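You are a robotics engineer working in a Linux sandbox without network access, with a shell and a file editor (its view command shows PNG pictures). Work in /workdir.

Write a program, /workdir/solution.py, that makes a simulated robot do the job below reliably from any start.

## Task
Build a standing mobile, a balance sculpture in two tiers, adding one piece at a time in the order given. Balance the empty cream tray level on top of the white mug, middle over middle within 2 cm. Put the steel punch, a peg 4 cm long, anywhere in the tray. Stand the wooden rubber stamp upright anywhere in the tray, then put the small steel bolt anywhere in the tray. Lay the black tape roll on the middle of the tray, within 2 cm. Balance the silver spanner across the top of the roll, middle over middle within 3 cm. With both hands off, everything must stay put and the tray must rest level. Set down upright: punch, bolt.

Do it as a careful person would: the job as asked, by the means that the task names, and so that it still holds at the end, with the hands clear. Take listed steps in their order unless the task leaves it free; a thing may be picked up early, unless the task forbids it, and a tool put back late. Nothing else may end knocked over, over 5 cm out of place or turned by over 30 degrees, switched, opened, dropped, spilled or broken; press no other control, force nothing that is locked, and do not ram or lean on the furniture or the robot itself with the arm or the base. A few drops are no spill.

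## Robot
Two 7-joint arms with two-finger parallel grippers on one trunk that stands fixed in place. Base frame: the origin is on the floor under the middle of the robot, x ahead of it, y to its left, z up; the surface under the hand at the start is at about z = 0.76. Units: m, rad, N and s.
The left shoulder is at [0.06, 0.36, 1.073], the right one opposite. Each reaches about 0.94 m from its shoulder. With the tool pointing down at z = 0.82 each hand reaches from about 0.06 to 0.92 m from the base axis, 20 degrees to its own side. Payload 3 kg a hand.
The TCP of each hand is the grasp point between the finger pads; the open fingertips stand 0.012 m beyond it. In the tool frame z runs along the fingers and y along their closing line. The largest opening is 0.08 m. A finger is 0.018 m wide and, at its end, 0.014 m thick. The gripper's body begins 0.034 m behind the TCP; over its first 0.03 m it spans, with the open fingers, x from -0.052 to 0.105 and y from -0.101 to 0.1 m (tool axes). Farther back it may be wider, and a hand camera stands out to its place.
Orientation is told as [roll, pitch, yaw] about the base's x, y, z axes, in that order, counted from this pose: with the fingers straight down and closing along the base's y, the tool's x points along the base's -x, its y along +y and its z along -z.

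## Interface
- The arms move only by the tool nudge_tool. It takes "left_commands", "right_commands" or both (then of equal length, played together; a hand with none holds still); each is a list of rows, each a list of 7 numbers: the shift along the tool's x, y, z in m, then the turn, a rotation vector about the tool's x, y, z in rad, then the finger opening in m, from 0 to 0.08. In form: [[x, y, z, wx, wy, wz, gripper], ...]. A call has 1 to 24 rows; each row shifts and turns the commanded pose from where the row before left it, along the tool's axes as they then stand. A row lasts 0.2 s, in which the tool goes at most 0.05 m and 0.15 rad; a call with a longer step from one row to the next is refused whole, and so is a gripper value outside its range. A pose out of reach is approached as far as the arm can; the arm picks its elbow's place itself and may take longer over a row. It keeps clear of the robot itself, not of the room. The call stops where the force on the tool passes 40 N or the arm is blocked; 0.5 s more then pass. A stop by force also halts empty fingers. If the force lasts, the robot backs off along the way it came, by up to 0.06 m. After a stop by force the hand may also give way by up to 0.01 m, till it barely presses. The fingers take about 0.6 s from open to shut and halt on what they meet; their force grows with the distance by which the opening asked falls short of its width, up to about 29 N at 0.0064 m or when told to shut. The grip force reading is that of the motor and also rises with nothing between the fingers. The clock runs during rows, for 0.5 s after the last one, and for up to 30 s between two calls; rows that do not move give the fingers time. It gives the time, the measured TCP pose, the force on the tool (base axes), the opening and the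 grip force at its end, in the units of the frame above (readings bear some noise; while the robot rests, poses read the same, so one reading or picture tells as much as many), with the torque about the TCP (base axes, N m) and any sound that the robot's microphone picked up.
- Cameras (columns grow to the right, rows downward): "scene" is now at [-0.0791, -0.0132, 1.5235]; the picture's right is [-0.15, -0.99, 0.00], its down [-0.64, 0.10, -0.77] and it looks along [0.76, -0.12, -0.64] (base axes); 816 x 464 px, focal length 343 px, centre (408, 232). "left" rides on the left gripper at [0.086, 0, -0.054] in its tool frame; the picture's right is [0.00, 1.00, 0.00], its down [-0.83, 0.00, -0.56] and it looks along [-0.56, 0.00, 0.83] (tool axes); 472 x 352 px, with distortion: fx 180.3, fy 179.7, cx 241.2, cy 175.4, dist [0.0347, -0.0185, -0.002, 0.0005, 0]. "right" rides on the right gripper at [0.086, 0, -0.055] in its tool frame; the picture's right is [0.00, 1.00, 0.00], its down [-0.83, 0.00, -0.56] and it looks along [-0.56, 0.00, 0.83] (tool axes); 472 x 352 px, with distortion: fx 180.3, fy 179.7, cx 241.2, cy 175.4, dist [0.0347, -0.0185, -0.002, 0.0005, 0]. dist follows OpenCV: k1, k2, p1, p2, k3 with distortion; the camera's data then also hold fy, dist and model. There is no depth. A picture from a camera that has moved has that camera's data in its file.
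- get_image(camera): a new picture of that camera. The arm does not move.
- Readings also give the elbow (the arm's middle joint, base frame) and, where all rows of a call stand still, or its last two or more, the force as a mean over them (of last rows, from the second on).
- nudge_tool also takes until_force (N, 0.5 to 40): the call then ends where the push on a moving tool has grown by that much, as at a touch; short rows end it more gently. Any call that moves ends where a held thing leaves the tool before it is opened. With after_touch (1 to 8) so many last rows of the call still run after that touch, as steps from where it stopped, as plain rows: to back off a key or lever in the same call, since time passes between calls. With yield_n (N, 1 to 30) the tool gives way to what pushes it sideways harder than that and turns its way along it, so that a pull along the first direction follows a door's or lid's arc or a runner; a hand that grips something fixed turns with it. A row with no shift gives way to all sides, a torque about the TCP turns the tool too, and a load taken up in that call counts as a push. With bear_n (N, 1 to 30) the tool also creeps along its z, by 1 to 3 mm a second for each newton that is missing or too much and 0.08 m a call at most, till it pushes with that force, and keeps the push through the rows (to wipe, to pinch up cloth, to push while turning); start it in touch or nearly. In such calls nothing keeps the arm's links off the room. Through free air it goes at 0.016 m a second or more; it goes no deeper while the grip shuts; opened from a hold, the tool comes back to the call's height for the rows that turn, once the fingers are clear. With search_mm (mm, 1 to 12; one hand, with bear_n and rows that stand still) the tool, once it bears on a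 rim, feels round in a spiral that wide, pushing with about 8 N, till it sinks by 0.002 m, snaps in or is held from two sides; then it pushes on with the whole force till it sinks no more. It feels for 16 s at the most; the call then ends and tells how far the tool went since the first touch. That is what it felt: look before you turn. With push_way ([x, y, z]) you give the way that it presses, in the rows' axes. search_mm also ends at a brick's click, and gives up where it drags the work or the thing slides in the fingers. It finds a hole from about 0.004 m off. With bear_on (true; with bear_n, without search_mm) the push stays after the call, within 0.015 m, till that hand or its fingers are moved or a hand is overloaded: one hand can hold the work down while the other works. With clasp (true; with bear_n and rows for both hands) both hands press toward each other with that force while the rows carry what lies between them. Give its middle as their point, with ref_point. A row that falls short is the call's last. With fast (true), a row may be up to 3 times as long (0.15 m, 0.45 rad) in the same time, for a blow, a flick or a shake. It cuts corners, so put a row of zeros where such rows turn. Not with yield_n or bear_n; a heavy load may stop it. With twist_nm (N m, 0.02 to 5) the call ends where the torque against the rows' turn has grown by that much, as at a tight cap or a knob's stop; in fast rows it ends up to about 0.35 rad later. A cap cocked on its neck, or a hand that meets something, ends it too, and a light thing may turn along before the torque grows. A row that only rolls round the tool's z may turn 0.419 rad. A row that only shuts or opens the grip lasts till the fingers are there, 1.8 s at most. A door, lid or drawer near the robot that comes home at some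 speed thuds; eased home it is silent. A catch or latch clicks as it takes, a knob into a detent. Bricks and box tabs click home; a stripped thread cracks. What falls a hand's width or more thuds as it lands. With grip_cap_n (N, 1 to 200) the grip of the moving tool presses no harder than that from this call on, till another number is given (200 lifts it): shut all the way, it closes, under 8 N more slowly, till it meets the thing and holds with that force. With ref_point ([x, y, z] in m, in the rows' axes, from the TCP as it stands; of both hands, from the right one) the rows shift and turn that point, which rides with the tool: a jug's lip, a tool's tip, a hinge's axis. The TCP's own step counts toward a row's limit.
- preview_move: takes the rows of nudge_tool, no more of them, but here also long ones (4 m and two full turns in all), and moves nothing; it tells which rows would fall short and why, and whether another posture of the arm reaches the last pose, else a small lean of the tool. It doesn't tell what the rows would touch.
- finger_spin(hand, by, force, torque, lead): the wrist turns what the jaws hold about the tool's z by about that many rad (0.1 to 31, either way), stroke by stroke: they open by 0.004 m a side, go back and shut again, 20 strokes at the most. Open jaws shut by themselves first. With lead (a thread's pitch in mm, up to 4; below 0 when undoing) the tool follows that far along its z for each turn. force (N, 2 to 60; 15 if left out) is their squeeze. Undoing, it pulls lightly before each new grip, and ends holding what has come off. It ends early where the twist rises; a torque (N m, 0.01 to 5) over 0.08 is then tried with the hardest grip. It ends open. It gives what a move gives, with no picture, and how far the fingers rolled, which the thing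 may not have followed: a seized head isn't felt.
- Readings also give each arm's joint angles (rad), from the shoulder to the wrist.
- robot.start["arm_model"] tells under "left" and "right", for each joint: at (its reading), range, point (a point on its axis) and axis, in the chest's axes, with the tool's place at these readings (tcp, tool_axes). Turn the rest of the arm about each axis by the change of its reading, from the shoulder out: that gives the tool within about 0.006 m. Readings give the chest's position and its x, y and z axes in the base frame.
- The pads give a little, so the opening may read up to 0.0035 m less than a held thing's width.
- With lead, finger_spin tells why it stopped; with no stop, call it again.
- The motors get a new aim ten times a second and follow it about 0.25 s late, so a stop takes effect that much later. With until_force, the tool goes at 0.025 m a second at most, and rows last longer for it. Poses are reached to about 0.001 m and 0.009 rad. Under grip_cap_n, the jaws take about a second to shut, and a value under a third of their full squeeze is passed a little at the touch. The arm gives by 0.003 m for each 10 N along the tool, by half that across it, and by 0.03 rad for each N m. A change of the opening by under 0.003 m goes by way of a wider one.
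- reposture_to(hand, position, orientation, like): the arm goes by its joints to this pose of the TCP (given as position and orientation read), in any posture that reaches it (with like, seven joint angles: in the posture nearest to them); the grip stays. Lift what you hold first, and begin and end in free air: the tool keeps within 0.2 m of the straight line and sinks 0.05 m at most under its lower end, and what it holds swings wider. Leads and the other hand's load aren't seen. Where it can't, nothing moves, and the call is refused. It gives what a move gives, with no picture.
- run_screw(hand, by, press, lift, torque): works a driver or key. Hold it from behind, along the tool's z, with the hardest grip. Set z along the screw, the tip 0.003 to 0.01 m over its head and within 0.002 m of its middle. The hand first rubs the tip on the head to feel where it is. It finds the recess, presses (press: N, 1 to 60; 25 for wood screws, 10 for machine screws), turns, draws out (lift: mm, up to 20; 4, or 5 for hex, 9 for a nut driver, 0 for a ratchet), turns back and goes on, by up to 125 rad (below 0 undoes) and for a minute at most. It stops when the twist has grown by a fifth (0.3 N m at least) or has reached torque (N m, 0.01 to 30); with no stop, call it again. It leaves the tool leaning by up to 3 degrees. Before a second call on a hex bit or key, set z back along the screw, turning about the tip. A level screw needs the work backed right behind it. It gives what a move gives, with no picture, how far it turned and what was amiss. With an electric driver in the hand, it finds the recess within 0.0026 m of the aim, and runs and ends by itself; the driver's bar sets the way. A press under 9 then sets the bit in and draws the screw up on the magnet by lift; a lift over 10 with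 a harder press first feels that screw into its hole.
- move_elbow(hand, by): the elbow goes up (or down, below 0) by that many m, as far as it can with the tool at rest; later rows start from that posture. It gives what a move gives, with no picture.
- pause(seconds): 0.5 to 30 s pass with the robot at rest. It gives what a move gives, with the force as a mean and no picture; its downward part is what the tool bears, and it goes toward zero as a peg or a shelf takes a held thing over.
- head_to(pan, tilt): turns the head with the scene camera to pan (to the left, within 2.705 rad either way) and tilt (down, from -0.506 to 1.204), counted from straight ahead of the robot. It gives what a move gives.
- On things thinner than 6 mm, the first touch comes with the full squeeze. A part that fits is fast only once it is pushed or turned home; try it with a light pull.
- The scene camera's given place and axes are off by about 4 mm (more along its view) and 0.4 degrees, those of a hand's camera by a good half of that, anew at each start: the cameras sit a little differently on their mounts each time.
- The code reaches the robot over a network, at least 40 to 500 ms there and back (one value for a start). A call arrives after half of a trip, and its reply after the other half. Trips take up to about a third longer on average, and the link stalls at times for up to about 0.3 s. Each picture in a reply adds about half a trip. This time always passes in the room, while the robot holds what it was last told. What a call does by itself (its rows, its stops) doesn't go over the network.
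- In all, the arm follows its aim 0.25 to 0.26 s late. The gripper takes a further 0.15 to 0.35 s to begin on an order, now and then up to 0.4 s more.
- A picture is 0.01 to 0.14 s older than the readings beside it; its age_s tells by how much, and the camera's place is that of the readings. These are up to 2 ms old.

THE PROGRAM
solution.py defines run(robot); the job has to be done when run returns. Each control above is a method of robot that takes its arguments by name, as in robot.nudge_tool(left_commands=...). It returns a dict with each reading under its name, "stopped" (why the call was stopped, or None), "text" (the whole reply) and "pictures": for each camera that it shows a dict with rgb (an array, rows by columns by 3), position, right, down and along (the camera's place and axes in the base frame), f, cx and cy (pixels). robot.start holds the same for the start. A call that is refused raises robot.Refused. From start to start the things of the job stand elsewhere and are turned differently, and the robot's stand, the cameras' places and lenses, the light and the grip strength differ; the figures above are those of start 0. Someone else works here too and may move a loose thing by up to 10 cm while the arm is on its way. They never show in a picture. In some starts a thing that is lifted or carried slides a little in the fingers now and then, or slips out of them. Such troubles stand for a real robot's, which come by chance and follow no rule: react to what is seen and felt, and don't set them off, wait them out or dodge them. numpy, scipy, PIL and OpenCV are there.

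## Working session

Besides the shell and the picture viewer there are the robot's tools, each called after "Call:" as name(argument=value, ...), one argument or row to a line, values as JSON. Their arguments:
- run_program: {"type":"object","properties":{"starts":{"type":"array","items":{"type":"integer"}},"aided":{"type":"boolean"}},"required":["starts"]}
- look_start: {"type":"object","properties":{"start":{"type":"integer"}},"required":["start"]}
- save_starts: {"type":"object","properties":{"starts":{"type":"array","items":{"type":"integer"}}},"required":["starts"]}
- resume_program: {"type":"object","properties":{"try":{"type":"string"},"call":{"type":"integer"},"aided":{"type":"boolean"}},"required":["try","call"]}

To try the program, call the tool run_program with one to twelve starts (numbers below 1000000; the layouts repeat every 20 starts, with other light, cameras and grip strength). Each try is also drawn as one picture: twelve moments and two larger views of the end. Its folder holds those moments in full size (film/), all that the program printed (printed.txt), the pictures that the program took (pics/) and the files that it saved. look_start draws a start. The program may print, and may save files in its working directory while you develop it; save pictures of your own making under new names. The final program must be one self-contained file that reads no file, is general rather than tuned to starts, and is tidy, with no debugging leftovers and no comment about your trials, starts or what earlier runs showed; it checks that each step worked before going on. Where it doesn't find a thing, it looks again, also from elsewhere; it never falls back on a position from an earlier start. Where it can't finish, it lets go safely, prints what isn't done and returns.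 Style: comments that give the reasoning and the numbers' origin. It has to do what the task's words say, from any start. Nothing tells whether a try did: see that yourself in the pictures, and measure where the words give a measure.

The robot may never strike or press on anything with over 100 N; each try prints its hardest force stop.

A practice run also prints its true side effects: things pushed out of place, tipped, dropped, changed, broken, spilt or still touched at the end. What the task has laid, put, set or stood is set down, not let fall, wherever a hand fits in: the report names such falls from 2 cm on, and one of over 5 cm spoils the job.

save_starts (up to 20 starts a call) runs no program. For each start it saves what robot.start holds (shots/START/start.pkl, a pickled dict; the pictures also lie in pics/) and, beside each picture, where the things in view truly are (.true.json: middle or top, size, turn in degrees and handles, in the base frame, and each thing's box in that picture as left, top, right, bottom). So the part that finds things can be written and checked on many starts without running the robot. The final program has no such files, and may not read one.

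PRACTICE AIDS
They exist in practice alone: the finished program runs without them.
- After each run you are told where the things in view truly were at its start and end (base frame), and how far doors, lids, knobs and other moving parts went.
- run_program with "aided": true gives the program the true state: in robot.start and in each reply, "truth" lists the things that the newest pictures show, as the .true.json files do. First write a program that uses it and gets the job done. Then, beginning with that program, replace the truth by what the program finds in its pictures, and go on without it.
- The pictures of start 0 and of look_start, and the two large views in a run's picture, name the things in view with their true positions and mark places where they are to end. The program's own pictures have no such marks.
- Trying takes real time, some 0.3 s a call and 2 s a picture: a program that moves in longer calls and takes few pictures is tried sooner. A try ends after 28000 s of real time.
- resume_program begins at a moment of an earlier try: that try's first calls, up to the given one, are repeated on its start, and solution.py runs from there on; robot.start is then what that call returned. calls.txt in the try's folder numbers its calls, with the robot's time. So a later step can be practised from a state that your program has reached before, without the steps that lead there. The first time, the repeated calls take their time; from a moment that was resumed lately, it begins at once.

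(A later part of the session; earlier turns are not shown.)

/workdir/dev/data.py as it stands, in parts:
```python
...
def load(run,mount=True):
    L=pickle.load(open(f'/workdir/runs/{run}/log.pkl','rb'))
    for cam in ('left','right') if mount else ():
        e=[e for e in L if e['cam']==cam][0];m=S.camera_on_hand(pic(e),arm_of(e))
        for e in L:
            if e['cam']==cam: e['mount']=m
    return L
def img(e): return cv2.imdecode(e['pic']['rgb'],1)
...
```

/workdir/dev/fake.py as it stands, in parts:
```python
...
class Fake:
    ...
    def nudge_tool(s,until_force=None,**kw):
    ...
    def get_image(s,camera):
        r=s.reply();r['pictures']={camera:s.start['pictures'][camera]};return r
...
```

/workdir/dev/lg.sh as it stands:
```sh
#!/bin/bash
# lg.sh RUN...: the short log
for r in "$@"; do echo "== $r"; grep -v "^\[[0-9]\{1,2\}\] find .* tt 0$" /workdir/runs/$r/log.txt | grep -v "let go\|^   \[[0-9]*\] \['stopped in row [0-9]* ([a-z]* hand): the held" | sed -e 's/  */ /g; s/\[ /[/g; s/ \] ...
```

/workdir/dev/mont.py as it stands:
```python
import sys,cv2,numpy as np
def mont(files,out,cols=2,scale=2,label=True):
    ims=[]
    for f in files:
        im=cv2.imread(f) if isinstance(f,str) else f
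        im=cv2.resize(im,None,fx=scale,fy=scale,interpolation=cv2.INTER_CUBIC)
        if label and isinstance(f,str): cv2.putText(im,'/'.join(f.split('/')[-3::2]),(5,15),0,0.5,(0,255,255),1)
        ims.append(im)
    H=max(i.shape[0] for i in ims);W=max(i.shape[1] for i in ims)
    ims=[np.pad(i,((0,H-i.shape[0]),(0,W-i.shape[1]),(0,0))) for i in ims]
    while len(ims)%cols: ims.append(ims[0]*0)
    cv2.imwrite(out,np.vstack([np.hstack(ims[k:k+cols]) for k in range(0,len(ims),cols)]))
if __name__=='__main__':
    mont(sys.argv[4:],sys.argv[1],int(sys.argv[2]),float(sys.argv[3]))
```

View /workdir/view/m.png

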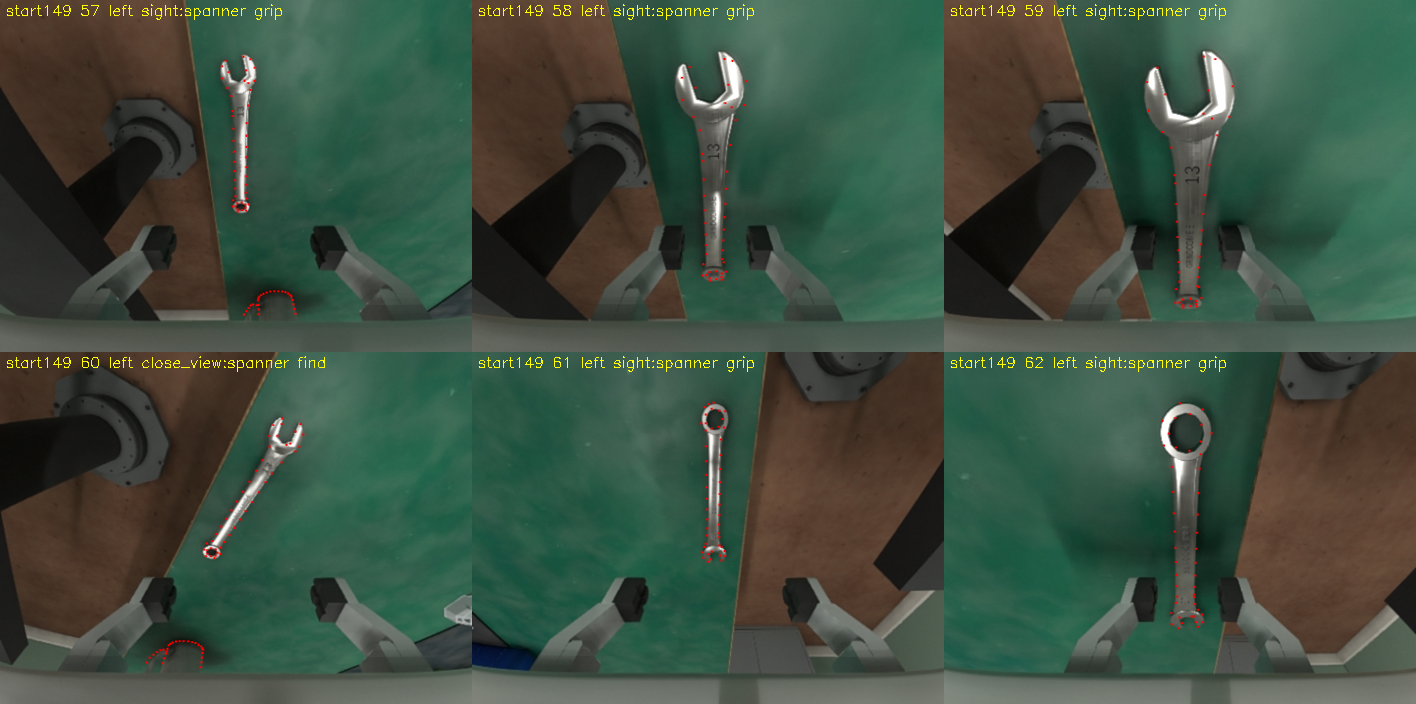

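```bash
cd /workdir; cp solution.py /tmp/sol_dev.py; cat > solution.py <<'E'
def run(robot):
    print({k:v for k,v in robot.start.items() if k.startswith('left')})
    r=robot.nudge_tool(left_commands=[[0,0,0,0,0,0,0.0]]*2,grip_cap_n=200)
    print(r['text'][:900])
    robot.get_image(camera='left')
E
```

```text
(no output)
```

Call:
resume_program(
  try="027_start149",
  call=195,
)

```text
start 149: the program ran to its end; ended at 410 s after 2 calls; force stops 0; side effects: spanner is still touched; picture: runs/028_start149/film.png
truly, at the start (base frame, m): sample tray middle [0.586, -0.465, 0.772], turned 90.0 degrees; mug middle [0.534, -0.045, 0.807], turned 152.0 degrees; spare punch middle [0.66, 0.141, 0.78], turned -104.0 degrees; sample tray top [0.586, -0.465, 0.764], turned 90.0 degrees; rubber stamp middle [0.558, 0.169, 0.795], turned 78.0 degrees; cover bolt middle [0.592, 0.083, 0.773], turned 152.0 degrees; duct tape middle [0.859, 0.14, 0.784], turned -95.0 degrees; spanner middle [0.479, 0.314, 0.764], turned 90.0 degrees; mouse shell middle [0.909, 0.358, 0.782], turned 62.0 degrees
truly, at the end (base frame, m): sample tray middle [0.552, -0.054, 0.867], turned 60.0 degrees; rubber stamp middle [0.477, -0.011, 0.894], turned 58.0 degrees; duct tape middle [0.55, -0.054, 0.883], turned 131.0 degrees; spanner middle [0.478, 0.314, 0.764], turned 90.0 degrees; mouse shell middle [0.909, 0.358, 0.782], turned 62.0 degrees; sponge middle [0.58, -0.9, 0.776]; degreaser spray trigger middle [0.585, -1.06, 0.94], turned to -0.0 degrees (shut 0.0, open 20.0)
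truly, parts that move: degreaser spray trigger turns from 0 (shut) to 20 (open) degrees: -0 at the start, -0 to -0 on the way, -0 at the end; tally counter key slides from 0 (shut) to 7 (open) mm: -0 at the start, -0 to -0 on the way, -0 at the end; tally counter zeroing knob turns from 0 (shut) to 36000 (open) degrees: 0 at the start, 0 to 0 on the way, 0 at the end
{'left_position': [0.4789, 0.3129, 0.7743], 'left_orientation': [0.009, 0.0, -1.576], 'left_ft_force': [-0.6, 0.3, 0.3], 'left_moment': [0.03, 0.01, 0.0], 'left_finger_gap': 0.0355, 'left_grip_force': 0.0, 'left_joint angles': [-0.023, 0.34, 0.094, 2.621, -0.187, 0.176, -1.325], 'left_elbow': [0.2418, 0.3546, 1.3447]}
time: 409.5
left_position: [0.479, 0.3128, 0.7745]
left_orientation: [0.009, 0.0, -1.581]
left_ft_force: [-0.2, 0.6, -0.6]
left_mean force: [0.09, 0.1, -0.01]
left_moment: [0.03, -0.05, 0.0]
left_finger_gap: 0.0123
left_grip_force: 38.2
left_joint angles: [-0.024, 0.34, 0.096, 2.621, -0.19, 0.175, -1.328]
left_elbow: [0.2418, 0.3546, 1.3447]
right_position: [0.3026, -0.7392, 1.0724]
right_orientation: [-0.003, 0.002, -1.002]
right_ft_force: [0.2, 0.6, 0.5]
right_mean force: [-0.03, 0.02, 0.16]
right_moment: [-0.01, -0.01, -0.02]
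right_finger_gap: 0.0797
right_grip_force: 0.1
right_joint angles: [-0.073, -0.454, -0.853, 2.368, -0.38, 1.115, 0.304]
right_elbow: [-0.0332, -0.4144, 1.3818]
left joints allow a turn about the tool's z of: [2.967, -4.363]
chest position: [-0.0, 0.0001, 1.073]
chest axes: [[1.0, 0.0, 0.0], [0.0, 1.0, 0.0], [0.0, 0.0, 1.0]]
head pan, tilt: [-0.019, 0.85]
```

```bash
cd /workdir; cat > solution.py <<'E'
def run(robot):
    def show(t,r): print(t,r['left_position'],r['left_ft_force'],r['left_finger_gap'],r['left_grip_force'],(r['stopped'] or '')[:200])
    for dz,dy in ((0.0005,0),(0.0005,0),(0.0005,0),(0.0005,0),(0.0005,0)):
        r=robot.nudge_tool(left_commands=[[0,dy,dz,0,0,0,0.036]]+[[0,0,0,0,0,0,0.036]]*2);show('down',r)
        r=robot.nudge_tool(left_commands=[[0,0,0,0,0,0,0.0]]*2,grip_cap_n=200);show('shut',r)
        r=robot.nudge_tool(left_commands=[[0,0,0,0,0,0,0.036]]*2,grip_cap_n=200);show('open',r)
E
grep -n "HOLDS = " -A22 src/c_plan.py
```

```text
9:HOLDS = {
10-    "tray": Hold(0.019, 0.004),     # the wall, fingertips 3 mm over the floor
11-    "mug": Hold(0.086, 0.004),      # the wall
12-    "punch": Hold(0.028, 0.009),    # the shank, above the foot
13-    "stamp": Hold(0.055, 0.024),    # the knob's widest part
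14-    "bolt": Hold(0.021, 0.007),     # the shank, above the head
15-    "roll": Hold(0.034, 0.019),     # the wall: the roll is wider than the hand
16-    "spanner": Hold(0.0042, 0.013),  # the shaft's middle
17-}
18-# For a propped spanner's upper end, the deepest first. Its ring is 21 mm wide, its jaws 29.
19:END_HOLDS = [Hold(0.0042, 0.025, 0.03, shifts=(shift,)) for shift in (0.072, 0.079, 0.085)]
20-# Squeezed with 2.5 N, the round ring is a hinge that lets the spanner (0.5 N) hang within
21-# 0.25 rad of plumb. The tip of its jaws is RING_TO_TIP from there.
22-RING_HOLD, HINGE_SQUEEZE, RING_TO_TIP = Hold(0.0042, 0.020, shifts=(-0.0765,)), 2.5, 0.1625
23-# How high each is carried over the bench: just so that it falls clear of the fingers should it slip out.
24-LIFT = {"tray": 0.025, "punch": 0.028, "stamp": 0.031, "bolt": 0.022, "roll": 0.030, "spanner": 0.018}
25-LET_GO = 0.012      # the fingers open by this much to let go: 5 mm of play on each side
26-SCANT = 0.003       # the clearance that has to do where a thing is hemmed in
27-ENOUGH = 0.008      # least clearance planned for: sight is good to about 3 mm, the arm to 2
28-PLENTY = 0.025      # more clearance than this earns nothing
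29-BERTH = 0.018       # kept beside and over things in passing
30-ALOFT = 0.105       # an empty hand travels this high: over the mug, wherever that may be
31-# The hand's pitch. Upright fingers first; a leaning hand reaches farther, or past a tall
32-# neighbour. To stand a fallen thing up, it leans as far as the bench allows, first one way
33-# and then the other.
34-UPRIGHT, LEANING, RIGHTING = (0.0,), (-0.55, -0.3, 0.25, 0.45, 0.65), (-0.55, 0.85)
35-
36-Goal = namedtuple("Goal", "pose any_yaw cost", defaults=(0.0,))
37-Move = namedtuple("Move", "score hand hold pick place")
38-
39-
40-def tip_depth(pitch):
41-    """How far the fingertips' lowest corner is under the TCP."""
```

Call:
resume_program(
  try="027_start149",
  call=195,
)

```text
start 149: the program ran to its end; ended at 429 s after 15 calls; force stops 0; side effects: none; picture: runs/029_start149/film.png
truly, at the start (base frame, m): sample tray middle [0.586, -0.465, 0.772], turned 90.0 degrees; mug middle [0.534, -0.045, 0.807], turned 152.0 degrees; spare punch middle [0.66, 0.141, 0.78], turned -104.0 degrees; sample tray top [0.586, -0.465, 0.764], turned 90.0 degrees; rubber stamp middle [0.558, 0.169, 0.795], turned 78.0 degrees; cover bolt middle [0.592, 0.083, 0.773], turned 152.0 degrees; duct tape middle [0.859, 0.14, 0.784], turned -95.0 degrees; spanner middle [0.479, 0.314, 0.764], turned 90.0 degrees; mouse shell middle [0.909, 0.358, 0.782], turned 62.0 degrees
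truly, at the end (base frame, m): sample tray middle [0.552, -0.054, 0.867], turned 60.0 degrees; rubber stamp middle [0.477, -0.011, 0.894], turned 58.0 degrees; duct tape middle [0.55, -0.054, 0.883], turned 131.0 degrees; spanner middle [0.478, 0.314, 0.764], turned 90.0 degrees; mouse shell middle [0.909, 0.358, 0.782], turned 62.0 degrees; sponge middle [0.58, -0.9, 0.776]; degreaser spray trigger middle [0.585, -1.06, 0.94], turned to -0.0 degrees (shut 0.0, open 20.0)
truly, parts that move: degreaser spray trigger turns from 0 (shut) to 20 (open) degrees: -0 at the start, -0 to -0 on the way, -0 at the end
down [0.4791, 0.3128, 0.7745] [-0.1, 0.0, -0.1] 0.0354 0.1 
shut [0.4791, 0.3127, 0.7745] [0.0, 0.3, 0.8] 0.0121 38.0 
open [0.4792, 0.3127, 0.7746] [0.5, -0.3, 0.4] 0.036 0.0 
down [0.4791, 0.3127, 0.7734] [0.0, -0.3, -0.5] 0.036 0.1 
shut [0.4791, 0.3127, 0.7734] [-0.5, 0.0, 0.2] 0.0126 37.8 
open [0.4791, 0.3127, 0.7734] [0.8, -0.6, 0.1] 0.0367 0.1 
down [0.479, 0.3139, 0.7734] [0.2, 0.6, 0.1] 0.0367 0.1 
shut [0.4791, 0.3139, 0.7734] [-0.5, -0.3, -0.8] 0.0124 38.2 
open [0.4791, 0.3139, 0.7734] [0.2, -0.2, 0.3] 0.0356 0.0 
down [0.479, 0.3132, 0.7729] [0.7, 0.7, -0.2] 0.0356 0.0 
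shut [0.4791, 0.3132, 0.7729] [0.2, 0.4, -0.4] 0.0125 38.3 
open [0.479, 0.3132, 0.7729] [-0.8, -0.3, -1.3] 0.0355 0.0 
down [0.479, 0.3132, 0.7729] [0.5, -0.7, -0.9] 0.0355 0.0 
shut [0.479, 0.3132, 0.7729] [0.5, -0.1, 0.6] 0.0125 37.4 
open [0.479, 0.3132, 0.7729] [-0.2, 0.1, 0.0] 0.0354 0.1
```

```bash
cd /workdir; cat > solution.py <<'E'
def run(robot):
    def show(t,r): print(t,r['left_position'],r['left_ft_force'],r['left_finger_gap'],r['left_grip_force'],(r['stopped'] or '')[:300])
    for dz,dy in ((0.0015,0),(0.0008,0),(0.0008,0),(0.0008,0),(0.0008,0)):
        r=robot.nudge_tool(left_commands=[[0,dy,dz,0,0,0,0.0375]]+[[0,0,0,0,0,0,0.0375]]*2);show('down',r)
        r=robot.nudge_tool(left_commands=[[0,0,0,0,0,0,0.0]]*2,grip_cap_n=200);show('shut',r)
        if r['stopped']: robot.get_image(camera='left');break
        r=robot.nudge_tool(left_commands=[[0,0,0,0,0,0,0.0375]]*2,grip_cap_n=200)
E
```

```text
(no output)
```

Call:
resume_program(
  try="027_start149",
  call=195,
)

```text
start 149: the program ran to its end; ended at 431 s after 15 calls; force stops 0; side effects: none; picture: runs/030_start149/film.png
truly, at the start (base frame, m): sample tray middle [0.586, -0.465, 0.772], turned 90.0 degrees; mug middle [0.534, -0.045, 0.807], turned 152.0 degrees; spare punch middle [0.66, 0.141, 0.78], turned -104.0 degrees; sample tray top [0.586, -0.465, 0.764], turned 90.0 degrees; rubber stamp middle [0.558, 0.169, 0.795], turned 78.0 degrees; cover bolt middle [0.592, 0.083, 0.773], turned 152.0 degrees; duct tape middle [0.859, 0.14, 0.784], turned -95.0 degrees; spanner middle [0.479, 0.314, 0.764], turned 90.0 degrees; mouse shell middle [0.909, 0.358, 0.782], turned 62.0 degrees
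truly, at the end (base frame, m): sample tray middle [0.552, -0.054, 0.867], turned 60.0 degrees; rubber stamp middle [0.477, -0.011, 0.894], turned 58.0 degrees; duct tape middle [0.55, -0.054, 0.883], turned 131.0 degrees; spanner middle [0.479, 0.314, 0.764], turned 90.0 degrees; mouse shell middle [0.909, 0.358, 0.782], turned 62.0 degrees; sponge middle [0.58, -0.9, 0.776]; degreaser spray trigger middle [0.585, -1.06, 0.94], turned to -0.0 degrees (shut 0.0, open 20.0)
truly, parts that move: degreaser spray trigger turns from 0 (shut) to 20 (open) degrees: -0 at the start, -0 to -0 on the way, -0 at the end
down [0.4789, 0.313, 0.7732] [0.2, 1.0, 0.4] 0.0377 0.2 
shut [0.479, 0.313, 0.7732] [1.0, 0.5, -1.3] 0.0127 37.9 
down [0.4791, 0.3129, 0.7725] [0.3, -0.1, 0.4] 0.0379 0.0 
shut [0.4791, 0.3128, 0.7725] [0.4, 1.0, 0.4] 0.0124 37.9 
down [0.4792, 0.313, 0.7725] [-0.4, -3.2, 2.1] 0.0374 0.3 
shut [0.4796, 0.3131, 0.7734] [-1.3, 0.2, 5.3] 0.0124 38.2 
down [0.4794, 0.3132, 0.7722] [-0.5, 0.2, 4.1] 0.0372 0.3 
shut [0.4793, 0.3132, 0.7733] [-1.9, 0.5, 7.6] 0.0123 37.7 
down [0.4798, 0.3131, 0.7724] [-0.9, 0.2, 5.0] 0.0375 0.4 
shut [0.4798, 0.3129, 0.7723] [-2.3, 0.6, 6.1] 0.0123 38.1
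```

```bash
cd /workdir; cat src/c_plan.py
```

```text
# --------------------------------------------------------------------------------------
# Planning: which hand takes a thing, how, by which route, and where it is set down.
# --------------------------------------------------------------------------------------

# height: of the TCP along the thing's own axis; width: of the part between the pads, as the
# fingers read it; play: by which they are wider on the way in; skews and shifts: of the hand
# against a thing that has fallen over.
Hold = namedtuple("Hold", "height width play skews shifts", defaults=(0.023, (0.0,), (0.0,)))
HOLDS = {
    "tray": Hold(0.019, 0.004),     # the wall, fingertips 3 mm over the floor
    "mug": Hold(0.086, 0.004),      # the wall
    "punch": Hold(0.028, 0.009),    # the shank, above the foot
    "stamp": Hold(0.055, 0.024),    # the knob's widest part
    "bolt": Hold(0.021, 0.007),     # the shank, above the head
    "roll": Hold(0.034, 0.019),     # the wall: the roll is wider than the hand
    "spanner": Hold(0.0042, 0.013),  # the shaft's middle
}
# For a propped spanner's upper end, the deepest first. Its ring is 21 mm wide, its jaws 29.
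END_HOLDS = [Hold(0.0042, 0.025, 0.03, shifts=(shift,)) for shift in (0.072, 0.079, 0.085)]
# Squeezed with 2.5 N, the round ring is a hinge that lets the spanner (0.5 N) hang within
# 0.25 rad of plumb. The tip of its jaws is RING_TO_TIP from there.
RING_HOLD, HINGE_SQUEEZE, RING_TO_TIP = Hold(0.0042, 0.020, shifts=(-0.0765,)), 2.5, 0.1625
# How high each is carried over the bench: just so that it falls clear of the fingers should it slip out.
LIFT = {"tray": 0.025, "punch": 0.028, "stamp": 0.031, "bolt": 0.022, "roll": 0.030, "spanner": 0.018}
LET_GO = 0.012      # the fingers open by this much to let go: 5 mm of play on each side
SCANT = 0.003       # the clearance that has to do where a thing is hemmed in
ENOUGH = 0.008      # least clearance planned for: sight is good to about 3 mm, the arm to 2
PLENTY = 0.025      # more clearance than this earns nothing
BERTH = 0.018       # kept beside and over things in passing
ALOFT = 0.105       # an empty hand travels this high: over the mug, wherever that may be
# The hand's pitch. Upright fingers first; a leaning hand reaches farther, or past a tall
# neighbour. To stand a fallen thing up, it leans as far as the bench allows, first one way
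# and then the other.
UPRIGHT, LEANING, RIGHTING = (0.0,), (-0.55, -0.3, 0.25, 0.45, 0.65), (-0.55, 0.85)

Goal = namedtuple("Goal", "pose any_yaw cost", defaults=(0.0,))
Move = namedtuple("Move", "score hand hold pick place")


def tip_depth(pitch):
    """How far the fingertips' lowest corner is under the TCP."""
    return 0.012 * np.cos(pitch) + 0.009 * abs(np.sin(pitch))


def makeshift_holds(name, pose):
    """Holds for getting a thing out of a tight spot: with little play, the spanner off its middle,
    and what has fallen over askew (the closing pads turn it straight), by its foot, or end to end."""
    hold = HOLDS[name]
    holds = [hold._replace(play=LET_GO)]
    if name == "spanner":
        holds += [holds[0]._replace(shifts=(-shift, shift)) for shift in (0.015, 0.03)]
    elif fallen(pose) and name != "tray":
        foot, length = np.vstack(SHAPES[name].parts[0]), RIMS[name][:, 2].max()
        across = transform(pose, foot) @ unit(np.cross(UP, pose[:3, 2]))
        holds += [hold._replace(skews=(-0.5, -0.25, 0.25, 0.5)),
                  Hold(foot[:, 2].mean(), np.ptp(across) - 0.001, LET_GO + 0.002, (-0.15, 0.0, 0.15))]
        if name in PEGS:
            holds.append(Hold(length / 2, length, LET_GO + 0.002, (1.42, 1.57, 1.72), (-0.005, 0.0, 0.005)))
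    return holds


def grasps(name, pose, hold, pitch):
    """The tool poses that hold a thing."""
    hub, own = transform(pose, hold.height * UP), yaw_of(pose)
    if name == "spanner" and not propped(name, pose):
        # Fingertips 1 mm over the bench, or as far under a slanting shaft as the pads are wide.
        hub[2] += tip_depth(pitch) - 0.0032 - 0.009 * abs(pose[2, 0])
    hub[2] = max(hub[2], extent(name, pose)[0] + tip_depth(pitch) + 0.001)
    if name == "tray":      # the middle of a long wall, the shortest lever, unless that lies aslant
        half, way = (0.093, own + np.pi / 2) if abs(pose[2, 1]) < 0.2 else (0.108, own)
        spots = [(side * half * heading(way), way + flip) for side in (-1, 1) for flip in (-np.pi / 2, np.pi / 2)]
    elif name in ("roll", "mug"):       # round the wall, with either finger inside, but not at the handle
        radius, angles = (0.0478, TURNS) if name == "roll" else (0.0376, own + TURNS[4:-3])
        spots = [(radius * heading(angle), angle + side) for angle in angles for side in (-np.pi / 2, np.pi / 2)]
    elif name == "spanner":
        way = -pose[:3, 0] if propped(name, pose) and pose[2, 0] < 0 else pose[:3, 0]
        spots = [(shift * way, own + flip) for shift in hold.shifts for flip in (0, np.pi)]
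    elif fallen(pose):
        yaws = [np.arctan2(pose[1, 2], pose[0, 2]) + skew + flip for skew in hold.skews for flip in (0, np.pi)]
        spots = [(shift * heading(yaw), yaw) for yaw in yaws for shift in hold.shifts]
    else:                   # shanks and knob are round
        spots = [(0, yaw + own * (name == "stamp")) for yaw in TURNS]
    tools = [tool_frame(hub + offset, yaw, pitch) for offset, yaw in spots]
    # A leaning tray, or the stamp's block on its narrow end, may be in the way of the hand's body.
    own_points, body = transform(pose, RIMS[name]), hand_boxes(0.0)[:2]
    return [tool for tool in tools if not fallen(pose) or box_distance(transform(inverse(tool), own_points), body) > SCANT]


def set_downs(name, goal, held):
    """The tool poses that bring a thing, held at this pose in the tool frame, to the goal.
    Where the bench keeps the hand from pitching far enough, a peg is set down on its
    foot's edge: it tips over only from 0.45 rad on, so from 0.3 it rights itself."""
    up = held[:3, :3] @ goal.pose[2, :3]
    wanted, level = np.arctan2(up[0], -up[2]), extent(name, goal.pose)[0]
    for pitch in wanted - np.sign(wanted) * np.arange(0, 0.1 if name == "spanner" else 0.31, 0.03):
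        tool = tool_frame((0, 0, 0), 0, pitch)
        thing = tool @ held
        tool = shifted(tool, [-thing[0, 3], -thing[1, 3], max(level - extent(name, thing)[0], BENCH_Z + tip_depth(pitch))])
        if -0.6 < pitch < 1.3 and body_height(tool) > 0.004:
            turn = goal.pose[:3, :3] @ thing[:3, :3].T
            yaws = TURNS if goal.any_yaw else [np.arctan2(turn[1, 0] - turn[0, 1], turn[0, 0] + turn[1, 1])]
            return [frame(goal.pose[:3, 3] * [1, 1, 0], yaw) @ tool for yaw in yaws]
    return []


class Space:
    """Rates tool poses among some things. mishaps: (hand, tool pose) pairs that went wrong;
    least: the clearance that a pose must have."""

    def __init__(self, things, bench, mishaps, least):
        self.points, self.bench, self.mishaps, self.least = obstacle_points(things), bench, mishaps, least
        self.clutter, self.known = bench.clutter(), {}
        self.body = hand_points(0.0)

    def rate(self, hand, tools, opening):
        """A score for each pose, about its clearance in m; -inf if it can't be used."""
        keys = [(hand, opening, (np.round(tool[:3], 3) + 0.0).tobytes()) for tool in tools]
        fresh = [k for k, key in enumerate(keys) if key not in self.known]
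        if fresh:
            poses = np.array([tools[k] for k in fresh])
            reachable, span, twist, wrist, elbow = arm_posture(hand, poses)
            reachable &= arm_posture(hand, poses + frame(0.1 * UP) - np.eye(4))[0]     # and the way in
            for i, k in enumerate(fresh):
                self.known[keys[k]] = -np.inf
                if not reachable[i]:
                    continue
                room = min(hand_clearance(poses[i], opening, self.points),
                           link_clearance(wrist[i], elbow[i], self.points) - 0.01)
                if room >= self.least:
                    self.known[keys[k]] = min(room, PLENTY) - self.strain(hand, poses[i], span[i], twist[i])
        return np.array([self.known[key] for key in keys])

    def strain(self, hand, tool, span, twist):
        """What a pose loses for a stretched arm, a wrist near its stop, a leaning hand, a hand
        low over clutter, or a mishap there; scaled to compare with m of clearance. A second
        mishap rules it out."""
        body = transform(tool, self.body)
        body = body[self.bench.at(self.clutter, body)]
        over_clutter = np.clip(BENCH_Z + 0.07 - body[:, 2], 0, 0.03).sum()
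        mishaps = sum(other == hand and apart(tool, pose) < 0.04 and np.linalg.norm(turn_between(tool, pose)) < 0.4
                      for other, pose in self.mishaps)
        return (0.15 * max(span - 0.66, 0) + 0.15 * max(0.31 - span, 0) + 0.0005 * abs(twist + 0.4)
                + 0.012 * abs(pitch_of(tool)) + min(0.1 * over_clutter, 0.03) + (0, 0.02, np.inf)[min(mishaps, 2)])


def best_place(name, hand, held, width, goals, space, like=None):
    """The best (score, tool pose) for setting down a thing that is held, or None. like: a
    pose to stay with, unless another is clearly better."""
    options = [(tool, goal.cost) for goal in goals for tool in set_downs(name, goal, held)]
    if not options:
        return None
    tools, costs = zip(*options)
    scores = space.rate(hand, tools, width + LET_GO) - costs
    if like is not None:
        scores -= [0.03 * min(abs(wrap(yaw_of(tool) - yaw_of(like))) + 10 * apart(tool, like), 0.3) for tool in tools]
    k = int(np.argmax(scores))
    return (scores[k], tools[k]) if np.isfinite(scores[k]) else None


def picks(name, pose, space, pitches, holds=None):
    """The usable grasps as (score, hand, hold, tool pose), best first."""
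    found = []
    for hold in holds or [HOLDS[name]]:
        tools = [tool for pitch in pitches for tool in grasps(name, pose, hold, pitch)]
        found += [(score, hand, hold, tool) for hand in HANDS
                  for score, tool in zip(space.rate(hand, tools, hold.width + hold.play), tools) if np.isfinite(score)]
    return sorted(found, key=lambda pick: -pick[0])


def best_move(name, pose, options, goals, space):
    """The best way to take a thing by one of these picks to one of the goals, or None."""
    best = None
    for score, hand, hold, tool in options:
        if best and score * 1.2 + 0.2 * PLENTY <= best.score:
            break
        place = best_place(name, hand, inverse(tool) @ pose, hold.width, goals, space)
        if place:
            # The tighter end counts most; a shorter turn of the wrist breaks ties.
            total = min(score, place[0]) + 0.2 * (score + place[0]) - 0.0003 * abs(wrap(yaw_of(place[1]) - yaw_of(tool)))
            if not best or total > best.score:
                best = Move(total, hand, hold, tool, place[1])
    return best


def direct_move(name, pose, goals, space, pitches):
    return best_move(name, pose, picks(name, pose, space, pitches), goals, space)


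def swing(start, end):
    """The tool poses that raise the spanner by its ring, about the tip of its jaws, till it hangs.
    start: the grasp; end: the same over the jaws. The hand leans against the swing, so that
    leaning the other way takes the spanner past plumb."""
    way, yaw = unit(end[:3, 3] - start[:3, 3]), yaw_of(start)
    lean = -0.55 * np.sign(heading(yaw) @ way)
    tools = [tool_frame(end[:3, 3] + RING_TO_TIP * (np.sin(angle) * UP - np.cos(angle) * way), yaw, lean * min(angle / 1.2, 1))
             for angle in np.linspace(0, 1.4, 15)]
    return tools + [shifted(tools[-1], 0.015 * UP)]


def turning(pose, space):
    """The move that turns the spanner over, end over end, where it lies on the bench; or None."""
    from_edge = space.bench.at(space.bench.room(~space.bench.top), transform(pose, RIMS["spanner"])).min()
    if extent("spanner", pose)[0] > BENCH_Z + 0.002 or from_edge < 0.01:
        return None
    moves = []
    for _, hand, hold, pick in picks("spanner", pose, space, UPRIGHT, [RING_HOLD]):
        place = shifted(pick, RING_TO_TIP * pose[:3, 0])
        score = space.rate(hand, swing(pick, place)[::3] + swing(place, pick)[::3], hold.width + LET_GO).min()
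        moves += [Move(score, hand, hold, pick, place)] if np.isfinite(score) else []
    return max(moves, key=lambda move: move.score, default=None)


def goals_on_tray(name, things):
    """Where a piece may go, given what stands on the mug so far.

    The tray (120 g) tips when the common weight leaves the mug's rim, 39 mm from the
    middle. The roll needs the inner 57.5 mm, so the punch (45 g) stands just outside that,
    at one end, and draws the weight 22 mm off; the stamp (30 g) at the other end draws
    it back. The bolt (10 g) goes beside the punch, where the tall stamp is out of the
    hand's way. The spanner lies across the tray, so that it points at neither."""
    tray = things["tray"]
    floor = frame(tray[:3, 3] + TRAY_FLOOR * UP, yaw_of(tray))
    if name == "punch":
        return [Goal(floor @ frame((end * 0.080, 0, 0)), True) for end in (-1, 1)]
    end = np.sign(transform(inverse(floor), things["punch"][:3, 3])[0])
    if name == "stamp":     # midway between the roll's place and the wall
        return [Goal(floor @ frame((-end * 0.082, 0, 0), yaw), False) for yaw in (-np.pi / 2, np.pi / 2)]
    if name == "bolt":
        return [Goal(floor @ frame((end * 0.060, side * 0.056, 0)), True) for side in (-1, 1)]
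    if name == "roll":
        return [Goal(floor, True)]
    top = things["roll"][:3, 3] + (ROLL_TOP - SHAFT_UNDER) * UP
    face = RESTS[name][int(things[name][2, 2] < 0)]
    return [Goal(frame(top, yaw_of(tray) + side * np.pi / 2 + skew) @ face, False, 0.01 * abs(skew))
            for side in (-1, 1) for skew in (0, -0.4, 0.4)]


def goals_of(name, things):
    """Where a thing may go in the sculpture. The tray is best with a long side toward the roll and
    the spanner, which then needn't pass over the other pieces, and with both ends in easy reach."""
    if name != "tray":
        return goals_on_tray(name, things)
    top = things["mug"][:3, 3] + MUG_TOP * UP
    traffic = unit((things["roll"][:3, 3] + things["spanner"][:3, 3] - 2 * top) * [1, 1, 0])

    def cost(yaw):
        radii = [min(np.linalg.norm((top + end * heading(yaw) - SHOULDER[hand])[:2]) for hand in HANDS) for end in (-0.082, 0.082)]
        return 0.008 * abs(traffic @ heading(yaw)) + 0.2 * (max(max(radii) - 0.72, 0) + max(0.36 - min(radii), 0))
    return [Goal(frame(top, yaw), False, cost(yaw)) for yaw in TURNS]


def free_spots(name, rest, near, hands, obstacles, bench):
    """Goals on the bare bench for a thing in this posture, near a place and with room for
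    a hand round them, best first. hands: groups of hands; one of each must reach there.
    obstacles: sets of things to keep away from."""
    from_things = np.min([bench.room(bench.covered_by(things)) for things in obstacles], 0)
    from_rest = np.minimum(bench.room(bench.clutter()), bench.room(~bench.top) - 0.03)
    spots = Bench.GRID[::6, ::6].reshape(-1, 3)
    for group in hands:
        radii = [np.linalg.norm((spots - SHOULDER[hand])[:, :2], axis=1) for hand in group]
        spots = spots[np.any([(radius > 0.37) & (radius < 0.78) for radius in radii], 0)] if group else spots[:0]
    # A long or fallen thing has to point a way that suits the hand; the others may point anywhere.
    pointed = name in ("tray", "spanner") or fallen(rest)
    corners = transform(rest, RIMS[name])
    footprint = lattice(corners.min(0) * [1, 1, 0], corners.max(0) * [1, 1, 0], 0.02)
    goals = []
    for yaw in TURNS[::3] if pointed else [0]:
        points = spots[:, None] + transform(frame(yaw=yaw), footprint)
        room, margin = bench.at(from_things, points).min(1), bench.at(from_rest, points).min(1)
        costs = (np.linalg.norm((spots - near)[:, :2], axis=1) + 4 * np.maximum(0.11 - room, 0)
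                 + 2 * np.maximum(0.06 - margin, 0))
        goals += [Goal(frame(spots[k], yaw) @ rest, not pointed, 0.02 * costs[k])
                  for k in np.flatnonzero((room > 0.025) & (margin > 0.015))]
    return sorted(goals, key=lambda goal: goal.cost)


def route(arm, aim, things, bench):
    """Tool poses from above where the hand is to above the aim, over everything on the way.
    A load is kept low and over the bench, and round things rather than over them where a
    wider or tighter arc does that: a slip is then a short fall on bare bench."""
    relief, from_edge = bench.relief(things, BERTH), bench.room(~bench.top)
    body = hand_points(arm.opening)
    if arm.load:
        # The smaller copies of its edges fill its underside: the mug would fit between the tray's.
        body = np.vstack([body] + [transform(arm.held, RIMS[arm.load][::3] * (scale, scale, 1)) for scale in (1, 0.6, 0.2)])
    lift = LIFT.get(arm.load, ALOFT)
    berth = BERTH * (2 if arm.load == "tray" else 1)    # the hand's camera can't see the tray sag
    under_link = np.array([0.06 * (heading(angle) - UP) for angle in TURNS[::4]])
    best = None
    for bulge in (0, -0.06, 0.06, -0.13, 0.13) if arm.load else (0,):
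        tools = arm.arc_to(aim, bulge)
        reachable, _, _, wrist, elbow = arm_posture(arm.hand, tools)
        if bulge and not reachable.all():
            continue
        points = body @ tools[:, :3, :3].transpose(0, 2, 1) + tools[:, None, :3, 3]
        swept = np.cumsum(np.r_[0, np.linalg.norm(np.diff(points[..., :2], axis=0), axis=2).mean(1)])
        points = np.hstack([points] + [(wrist + share * (elbow - wrist))[:, None] + under_link for share in (0, 0.3)])
        floor = bench.at(relief, points)
        lacking = np.maximum(floor + berth * (floor > 0), lift) + BENCH_Z - points[..., 2]
        needs = tools[:, 2, 3] + lacking.max(1)
        heights = np.max(needs - 2.5 * np.abs(swept - swept[:, None]), axis=1)      # climbs of 68 degrees
        tools[:, 2, 3] = heights if arm.load else np.maximum(heights, tools[:, 2, 3])
        centres = (tools @ arm.held if arm.load else tools)[:, :3, 3]
        risk = 0.03 + centres[:, 2] - BENCH_Z + 6 * np.maximum(0.06 - bench.at(from_edge, centres), 0)
        cost = np.sum(risk[1:] * np.linalg.norm(np.diff(centres, axis=0), axis=1))
        if not best or cost < best[0]:
            best = cost, tools
    return best[1]


def hover_height(name, pose):
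    """The TCP's height for a good look at the whole of a thing."""
    low, high = extent(name, pose)
    return max(high + 0.085, low + (0.17 if name == "tray" else ALOFT + 0.016))


def vantages(name, things, z, space, arms):
    """Places at the height z for a close look at a thing, as (hand, tool pose, camera's
    place), best first: little of it hidden, room round the hand, and a short way there."""
    pose, found = things[name], []
    base, outline = middle(name, pose), transform(pose, RIMS[name][::4])
    for arm in arms.values():
        tools = [tool_frame(base + (z + extra - base[2]) * (np.tan(pitch) * heading(yaw) + UP), yaw, pitch)
                 for yaw in TURNS[::2] for pitch in (0, -0.35, 0.35) for extra in (0, 0.06)]
        for tool, score in zip(tools, space.rate(arm.hand, tools, WIDE_OPEN)):
            if np.isfinite(score):
                eye = (tool @ arm.camera)[:3, 3]
                hidden = screen(eye, name, pose, things)(outline).mean()
                if propped(name, pose):     # seen along its length, it is a mere mirror of the bench
                    hidden += 1 - abs(unit(eye - pose[:3, 3]) @ pose[:3, 2])
                way = apart(tool, arm.tool) + 0.1 * abs(wrap(yaw_of(tool) - yaw_of(arm.tool)))
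                found.append((score - 0.05 * hidden - 0.01 * way - 0.1 * (tool[2, 3] - z), arm.hand, tool, eye))
    return [entry[1:] for entry in sorted(found, key=lambda entry: -entry[0])]
```

```bash
cd /workdir; cp /tmp/sol_dev.py solution.py; cd dev; W=160 ./lg.sh 027_start143 027_start144 027_start148 027_start150 027_start151 | grep -v "find .* pics [0-9]*-[0-9]* $" ; ls ../runs/027_start147/film; python - <<'E'
import cv2,numpy as np,glob
ims=[]
for r in('147','150'):
    im=cv2.imread(f'/workdir/runs/027_start{r}/film.png');print(im.shape);ims.append(im[int(im.shape[0]*0.5):])
cv2.imwrite('/workdir/view/m.png',np.vstack(ims))
E
```

```text
== 027_start143
[27] take punch left 0.028 pick [0.467 0.028 0.788] yaw -45 -> [0.66 0.26 0.788] yaw -30
[53] set_down punch pics 21-21 
[55] take tray right 0.034 pick [0.536 -0.549 0.779] yaw 0 -> [0.444 -0.221 0.874] yaw -30
! the tray isn't where it was.
 [62] pic 24 hand at [0.535 -0.55 0.811]
[69] take tray right 0.034 pick [0.556 -0.455 0.779] yaw 0 -> [0.444 -0.221 0.874] yaw -30
[97] set_down tray pics 34-34 
[97] take punch left 0.023 pick [0.66 0.261 0.788] yaw -30 -> [0.423 -0.102 0.887] yaw -30
[122] set_down punch pics 41-41 
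[122] take stamp left 0.034 pick [0.621 0.119 0.815] yaw -109 -> [0.563 -0.184 0.914] yaw -30
[149] set_down stamp pics 48-48 
[149] take bolt right 0.024 pick [0.451 0.181 0.781] yaw 60 -> [0.468 -0.064 0.88] yaw 60
[176] set_down bolt pics 55-55 
[176] take roll left 0.026 pick [0.736 0.053 0.794] yaw 150 -> [0.45 -0.167 0.893] yaw 120
[202] set_down roll pics 61-61 
[202] take spanner right 0.016 pick [0.53 0.158 0.773] yaw 91 -> [0.492 -0.142 0.917] yaw 60
[233] set_down spanner pics 68-68 
LEFT [] cpu 88
== 027_start144
[29] take punch left 0.025 pick [0.408 0.256 0.788] yaw 75 -> [0.66 0.29 0.788] yaw -30
! the punch slipped out of the hand.
 [40] pic 19 hand at [0.486 0.257 0.839]
[50] take punch left 0.028 pick [0.444 0.254 0.788] yaw -30 -> [0.66 0.29 0.788] yaw -30
! something near the punch isn't where it was.
 [53] pic 24 hand at [0.444 0.255 0.884]
[57] take punch left 0.028 pick [0.444 0.254 0.788] yaw -30 -> [0.6 0.26 0.788] yaw -30
[79] set_down punch pics 32-32 
[79] take mug right 0.045 pick [0.506 0.05 0.846] yaw 69 -> [0.517 0.089 0.846] yaw 69
[100] set_down mug pics 36-36 
[100] take bolt right 0.008 pick [0.422 0.027 0.781] yaw 90 pitch -0.55 -> [0.63 -0.1 0.781] yaw 60 pitch -0.55
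[124] set_down bolt pics 42-42 
[127] take tray right 0.033 pick [0.51 -0.266 0.779] yaw -180 -> [0.55 0.17 0.874] yaw 135
[157] set_down tray pics 50-50 
[157] take punch left 0.024 pick [0.6 0.259 0.788] yaw -135 -> [0.431 0.161 0.887] yaw -45
[185] set_down punch pics 57-57 
[185] take stamp right 0.026 pick [0.412 0.345 0.815] yaw 76 -> [0.545 0.046 0.914] yaw 150
[210] set_down stamp pics 64-64 
[210] take bolt right 0.023 pick [0.627 -0.101 0.781] yaw 45 -> [0.485 0.186 0.88] yaw 45
[236] set_down bolt pics 71-71 
[236] take roll left 0.021 pick [0.707 0.171 0.794] yaw -135 -> [0.446 0.08 0.893] yaw -60
[262] set_down roll pics 77-77 
[262] take spanner left 0.015 pick [0.596 0.489 0.773] yaw -90 -> [0.487 0.102 0.917] yaw -135
[286] set_down spanner pics 84-84 
LEFT [] cpu 114
== 027_start148
[32] take tray right 0.034 pick [0.593 -0.559 0.779] yaw -0 -> [0.638 -0.397 0.874] yaw -0
[60] set_down tray pics 23-23 
[60] take punch right 0.021 pick [0.586 0.135 0.788] yaw 135 -> [0.561 -0.307 0.887] yaw -0
[87] set_down punch pics 30-30 
[87] take stamp right 0.034 pick [0.587 0.041 0.815] yaw -26 -> [0.723 -0.307 0.914] yaw -0
[112] set_down stamp pics 37-37 
[112] take bolt right 0.023 pick [0.546 -0.035 0.781] yaw 75 -> [0.581 -0.251 0.88] yaw 75
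[139] set_down bolt pics 44-44 
[139] take roll left 0.033 pick [0.739 0.066 0.794] yaw -60 -> [0.686 0.016 0.794] yaw -45
! the roll isn't where it was.
 [148] pic 46 hand at [0.739 0.064 0.836]
[153] take roll left 0.032 pick [0.764 0.122 0.794] yaw -75 -> [0.686 0.016 0.794] yaw -45
[179] set_down roll pics 54-54 
[179] take roll right 0.029 pick [0.694 0.009 0.794] yaw 150 -> [0.617 -0.348 0.893] yaw 150
[207] set_down roll pics 60-60 
[207] take spanner left 0.029 pick [0.623 0.443 0.773] yaw -90 -> [0.54 0.23 0.773] yaw -90
[237] set_down spanner pics 66-66 
[237] take spanner right 0.015 pick [0.539 0.231 0.773] yaw 89 -> [0.643 -0.307 0.917] yaw 90
[267] set_down spanner pics 73-73 
LEFT [] cpu 90
== 027_start150
[27] take punch right 0.023 pick [0.607 -0.098 0.788] yaw -15 pitch -0.30 -> [0.57 -0.01 0.788] yaw 45 pitch -0.30
[51] set_down punch pics 21-21 
[51] take spanner right -0.001 pick [0.704 0.034 0.775] yaw 90 pitch -0.30 -> [0.6 0.14 0.775] yaw -0 pitch -0.30
[73] set_down spanner pics 27-27 
[76] take tray right 0.027 pick [0.627 -0.473 0.779] yaw 0 -> [0.638 -0.209 0.874] yaw -45
! the tray isn't where it was.
 [83] pic 30 hand at [0.626 -0.473 0.811]
[88] take tray right 0.027 pick [0.676 -0.434 0.779] yaw -1 -> [0.638 -0.209 0.874] yaw -45
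[115] set_down tray pics 39-39 
[115] take punch right 0.024 pick [0.569 -0.01 0.788] yaw -45 -> [0.76 -0.202 0.887] yaw -45
[137] set_down punch pics 46-46 
[137] take stamp left 0.034 pick [0.674 0.203 0.815] yaw -73 -> [0.646 -0.087 0.914] yaw -45
[164] set_down stamp pics 53-53 
[164] take bolt right 0.023 pick [0.514 0.089 0.781] yaw 30 -> [0.706 -0.227 0.88] yaw 30
[190] set_down bolt pics 60-60 
[190] take roll left 0.021 pick [0.761 0.093 0.794] yaw -90 -> [0.566 0.226 0.794] yaw -45
[216] set_down roll pics 66-66 
[216] take roll right 0.025 pick [0.576 0.218 0.794] yaw 150 -> [0.75 -0.133 0.893] yaw -75
[241] set_down roll pics 73-73 
[241] take spanner right 0.015 pick [0.629 0.14 0.773] yaw 0 -> [0.705 -0.147 0.917] yaw 45
[269] set_down spanner pics 80-80 
LEFT [] cpu 127
== 027_start151
[31] take tray right 0.032 pick [0.554 -0.393 0.779] yaw 180 -> [0.506 -0.192 0.874] yaw 135
! the tray isn't where it was.
 [36] pic 18 hand at [0.559 -0.393 0.812]
[44] take tray right 0.032 pick [0.546 -0.463 0.779] yaw 0 -> [0.637 -0.061 0.874] yaw 135
[68] set_down tray pics 28-28 
[68] take punch left 0.023 pick [0.521 0.373 0.788] yaw 30 pitch 0.45 -> [0.54 0.47 0.788] yaw -15 pitch 0.45
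[92] set_down punch pics 34-34 
[92] take punch left 0.025 pick [0.54 0.47 0.788] yaw -45 -> [0.516 -0.07 0.887] yaw -45
[112] set_down punch pics 41-41 
[112] take stamp left 0.030 pick [0.465 0.337 0.815] yaw -36 -> [0.51 0.23 0.815] yaw -45
[129] set_down stamp pics 47-47 
[129] take stamp right 0.033 pick [0.51 0.23 0.815] yaw 74 -> [0.63 -0.184 0.914] yaw -45
[152] set_down stamp pics 54-54 
[152] take bolt right 0.023 pick [0.448 0.073 0.781] yaw -30 -> [0.49 -0.123 0.88] yaw 45
[178] set_down bolt pics 61-61 
[178] take roll left 0.024 pick [0.753 0.012 0.794] yaw -120 -> [0.584 -0.08 0.893] yaw 165
[203] set_down roll pics 68-68 
[203] take spanner left 0.016 pick [0.666 0.166 0.773] yaw -90 -> [0.572 -0.126 0.917] yaw -135
[226] set_down spanner pics 75-75 
LEFT [] cpu 94
00_0s.png
01_16s.png
02_54s.png
03_101s.png
04_134s.png
05_176s.png
06_221s.png
07_284s.png
08_355s.png
09_446s.png
10_557s.png
11_648s.png
(1000, 1280, 3)
(1000, 1280, 3)
```

View /workdir/view/m.png

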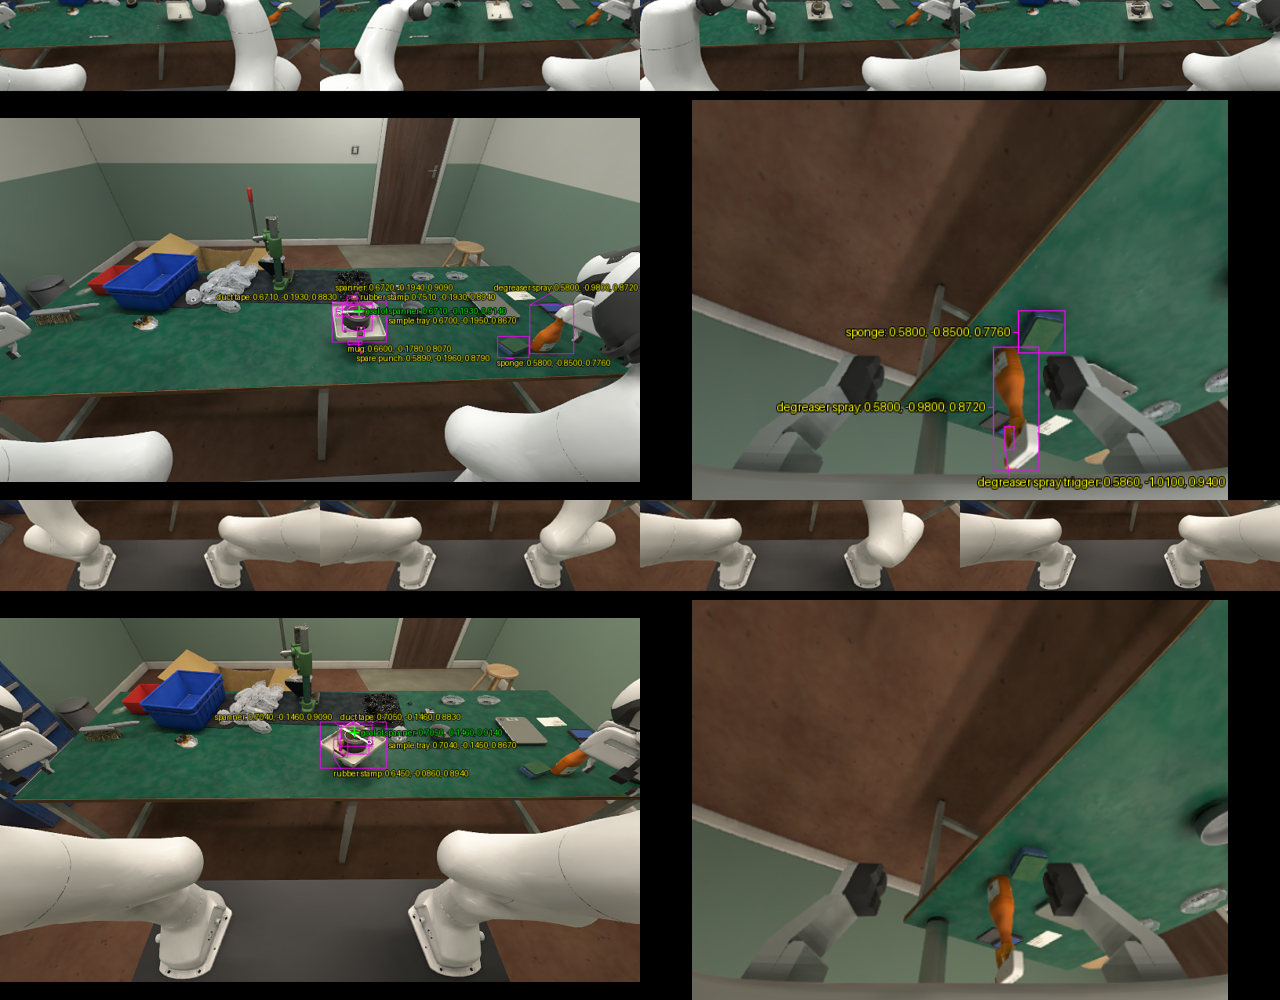

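```bash
cd /workdir/dev; export OMP_NUM_THREADS=1; python - <<'E'
from data import *
ims=[]
for r in ('027_start147','027_start150','027_start144'):
    L=load(r);idx=[i for i,e in enumerate(L) if e['cam']!='scene'][-1:]
    for i in idx: ims.append(img(L[i])[:,:,::-1].copy());print(r,i,L[i]['tag'])
mont(ims,'/workdir/view/m.png',3,1.2)
E
```

```text
027_start147 75 set_down:spanner add
027_start150 80 set_down:spanner add
027_start144 84 set_down:spanner add
```

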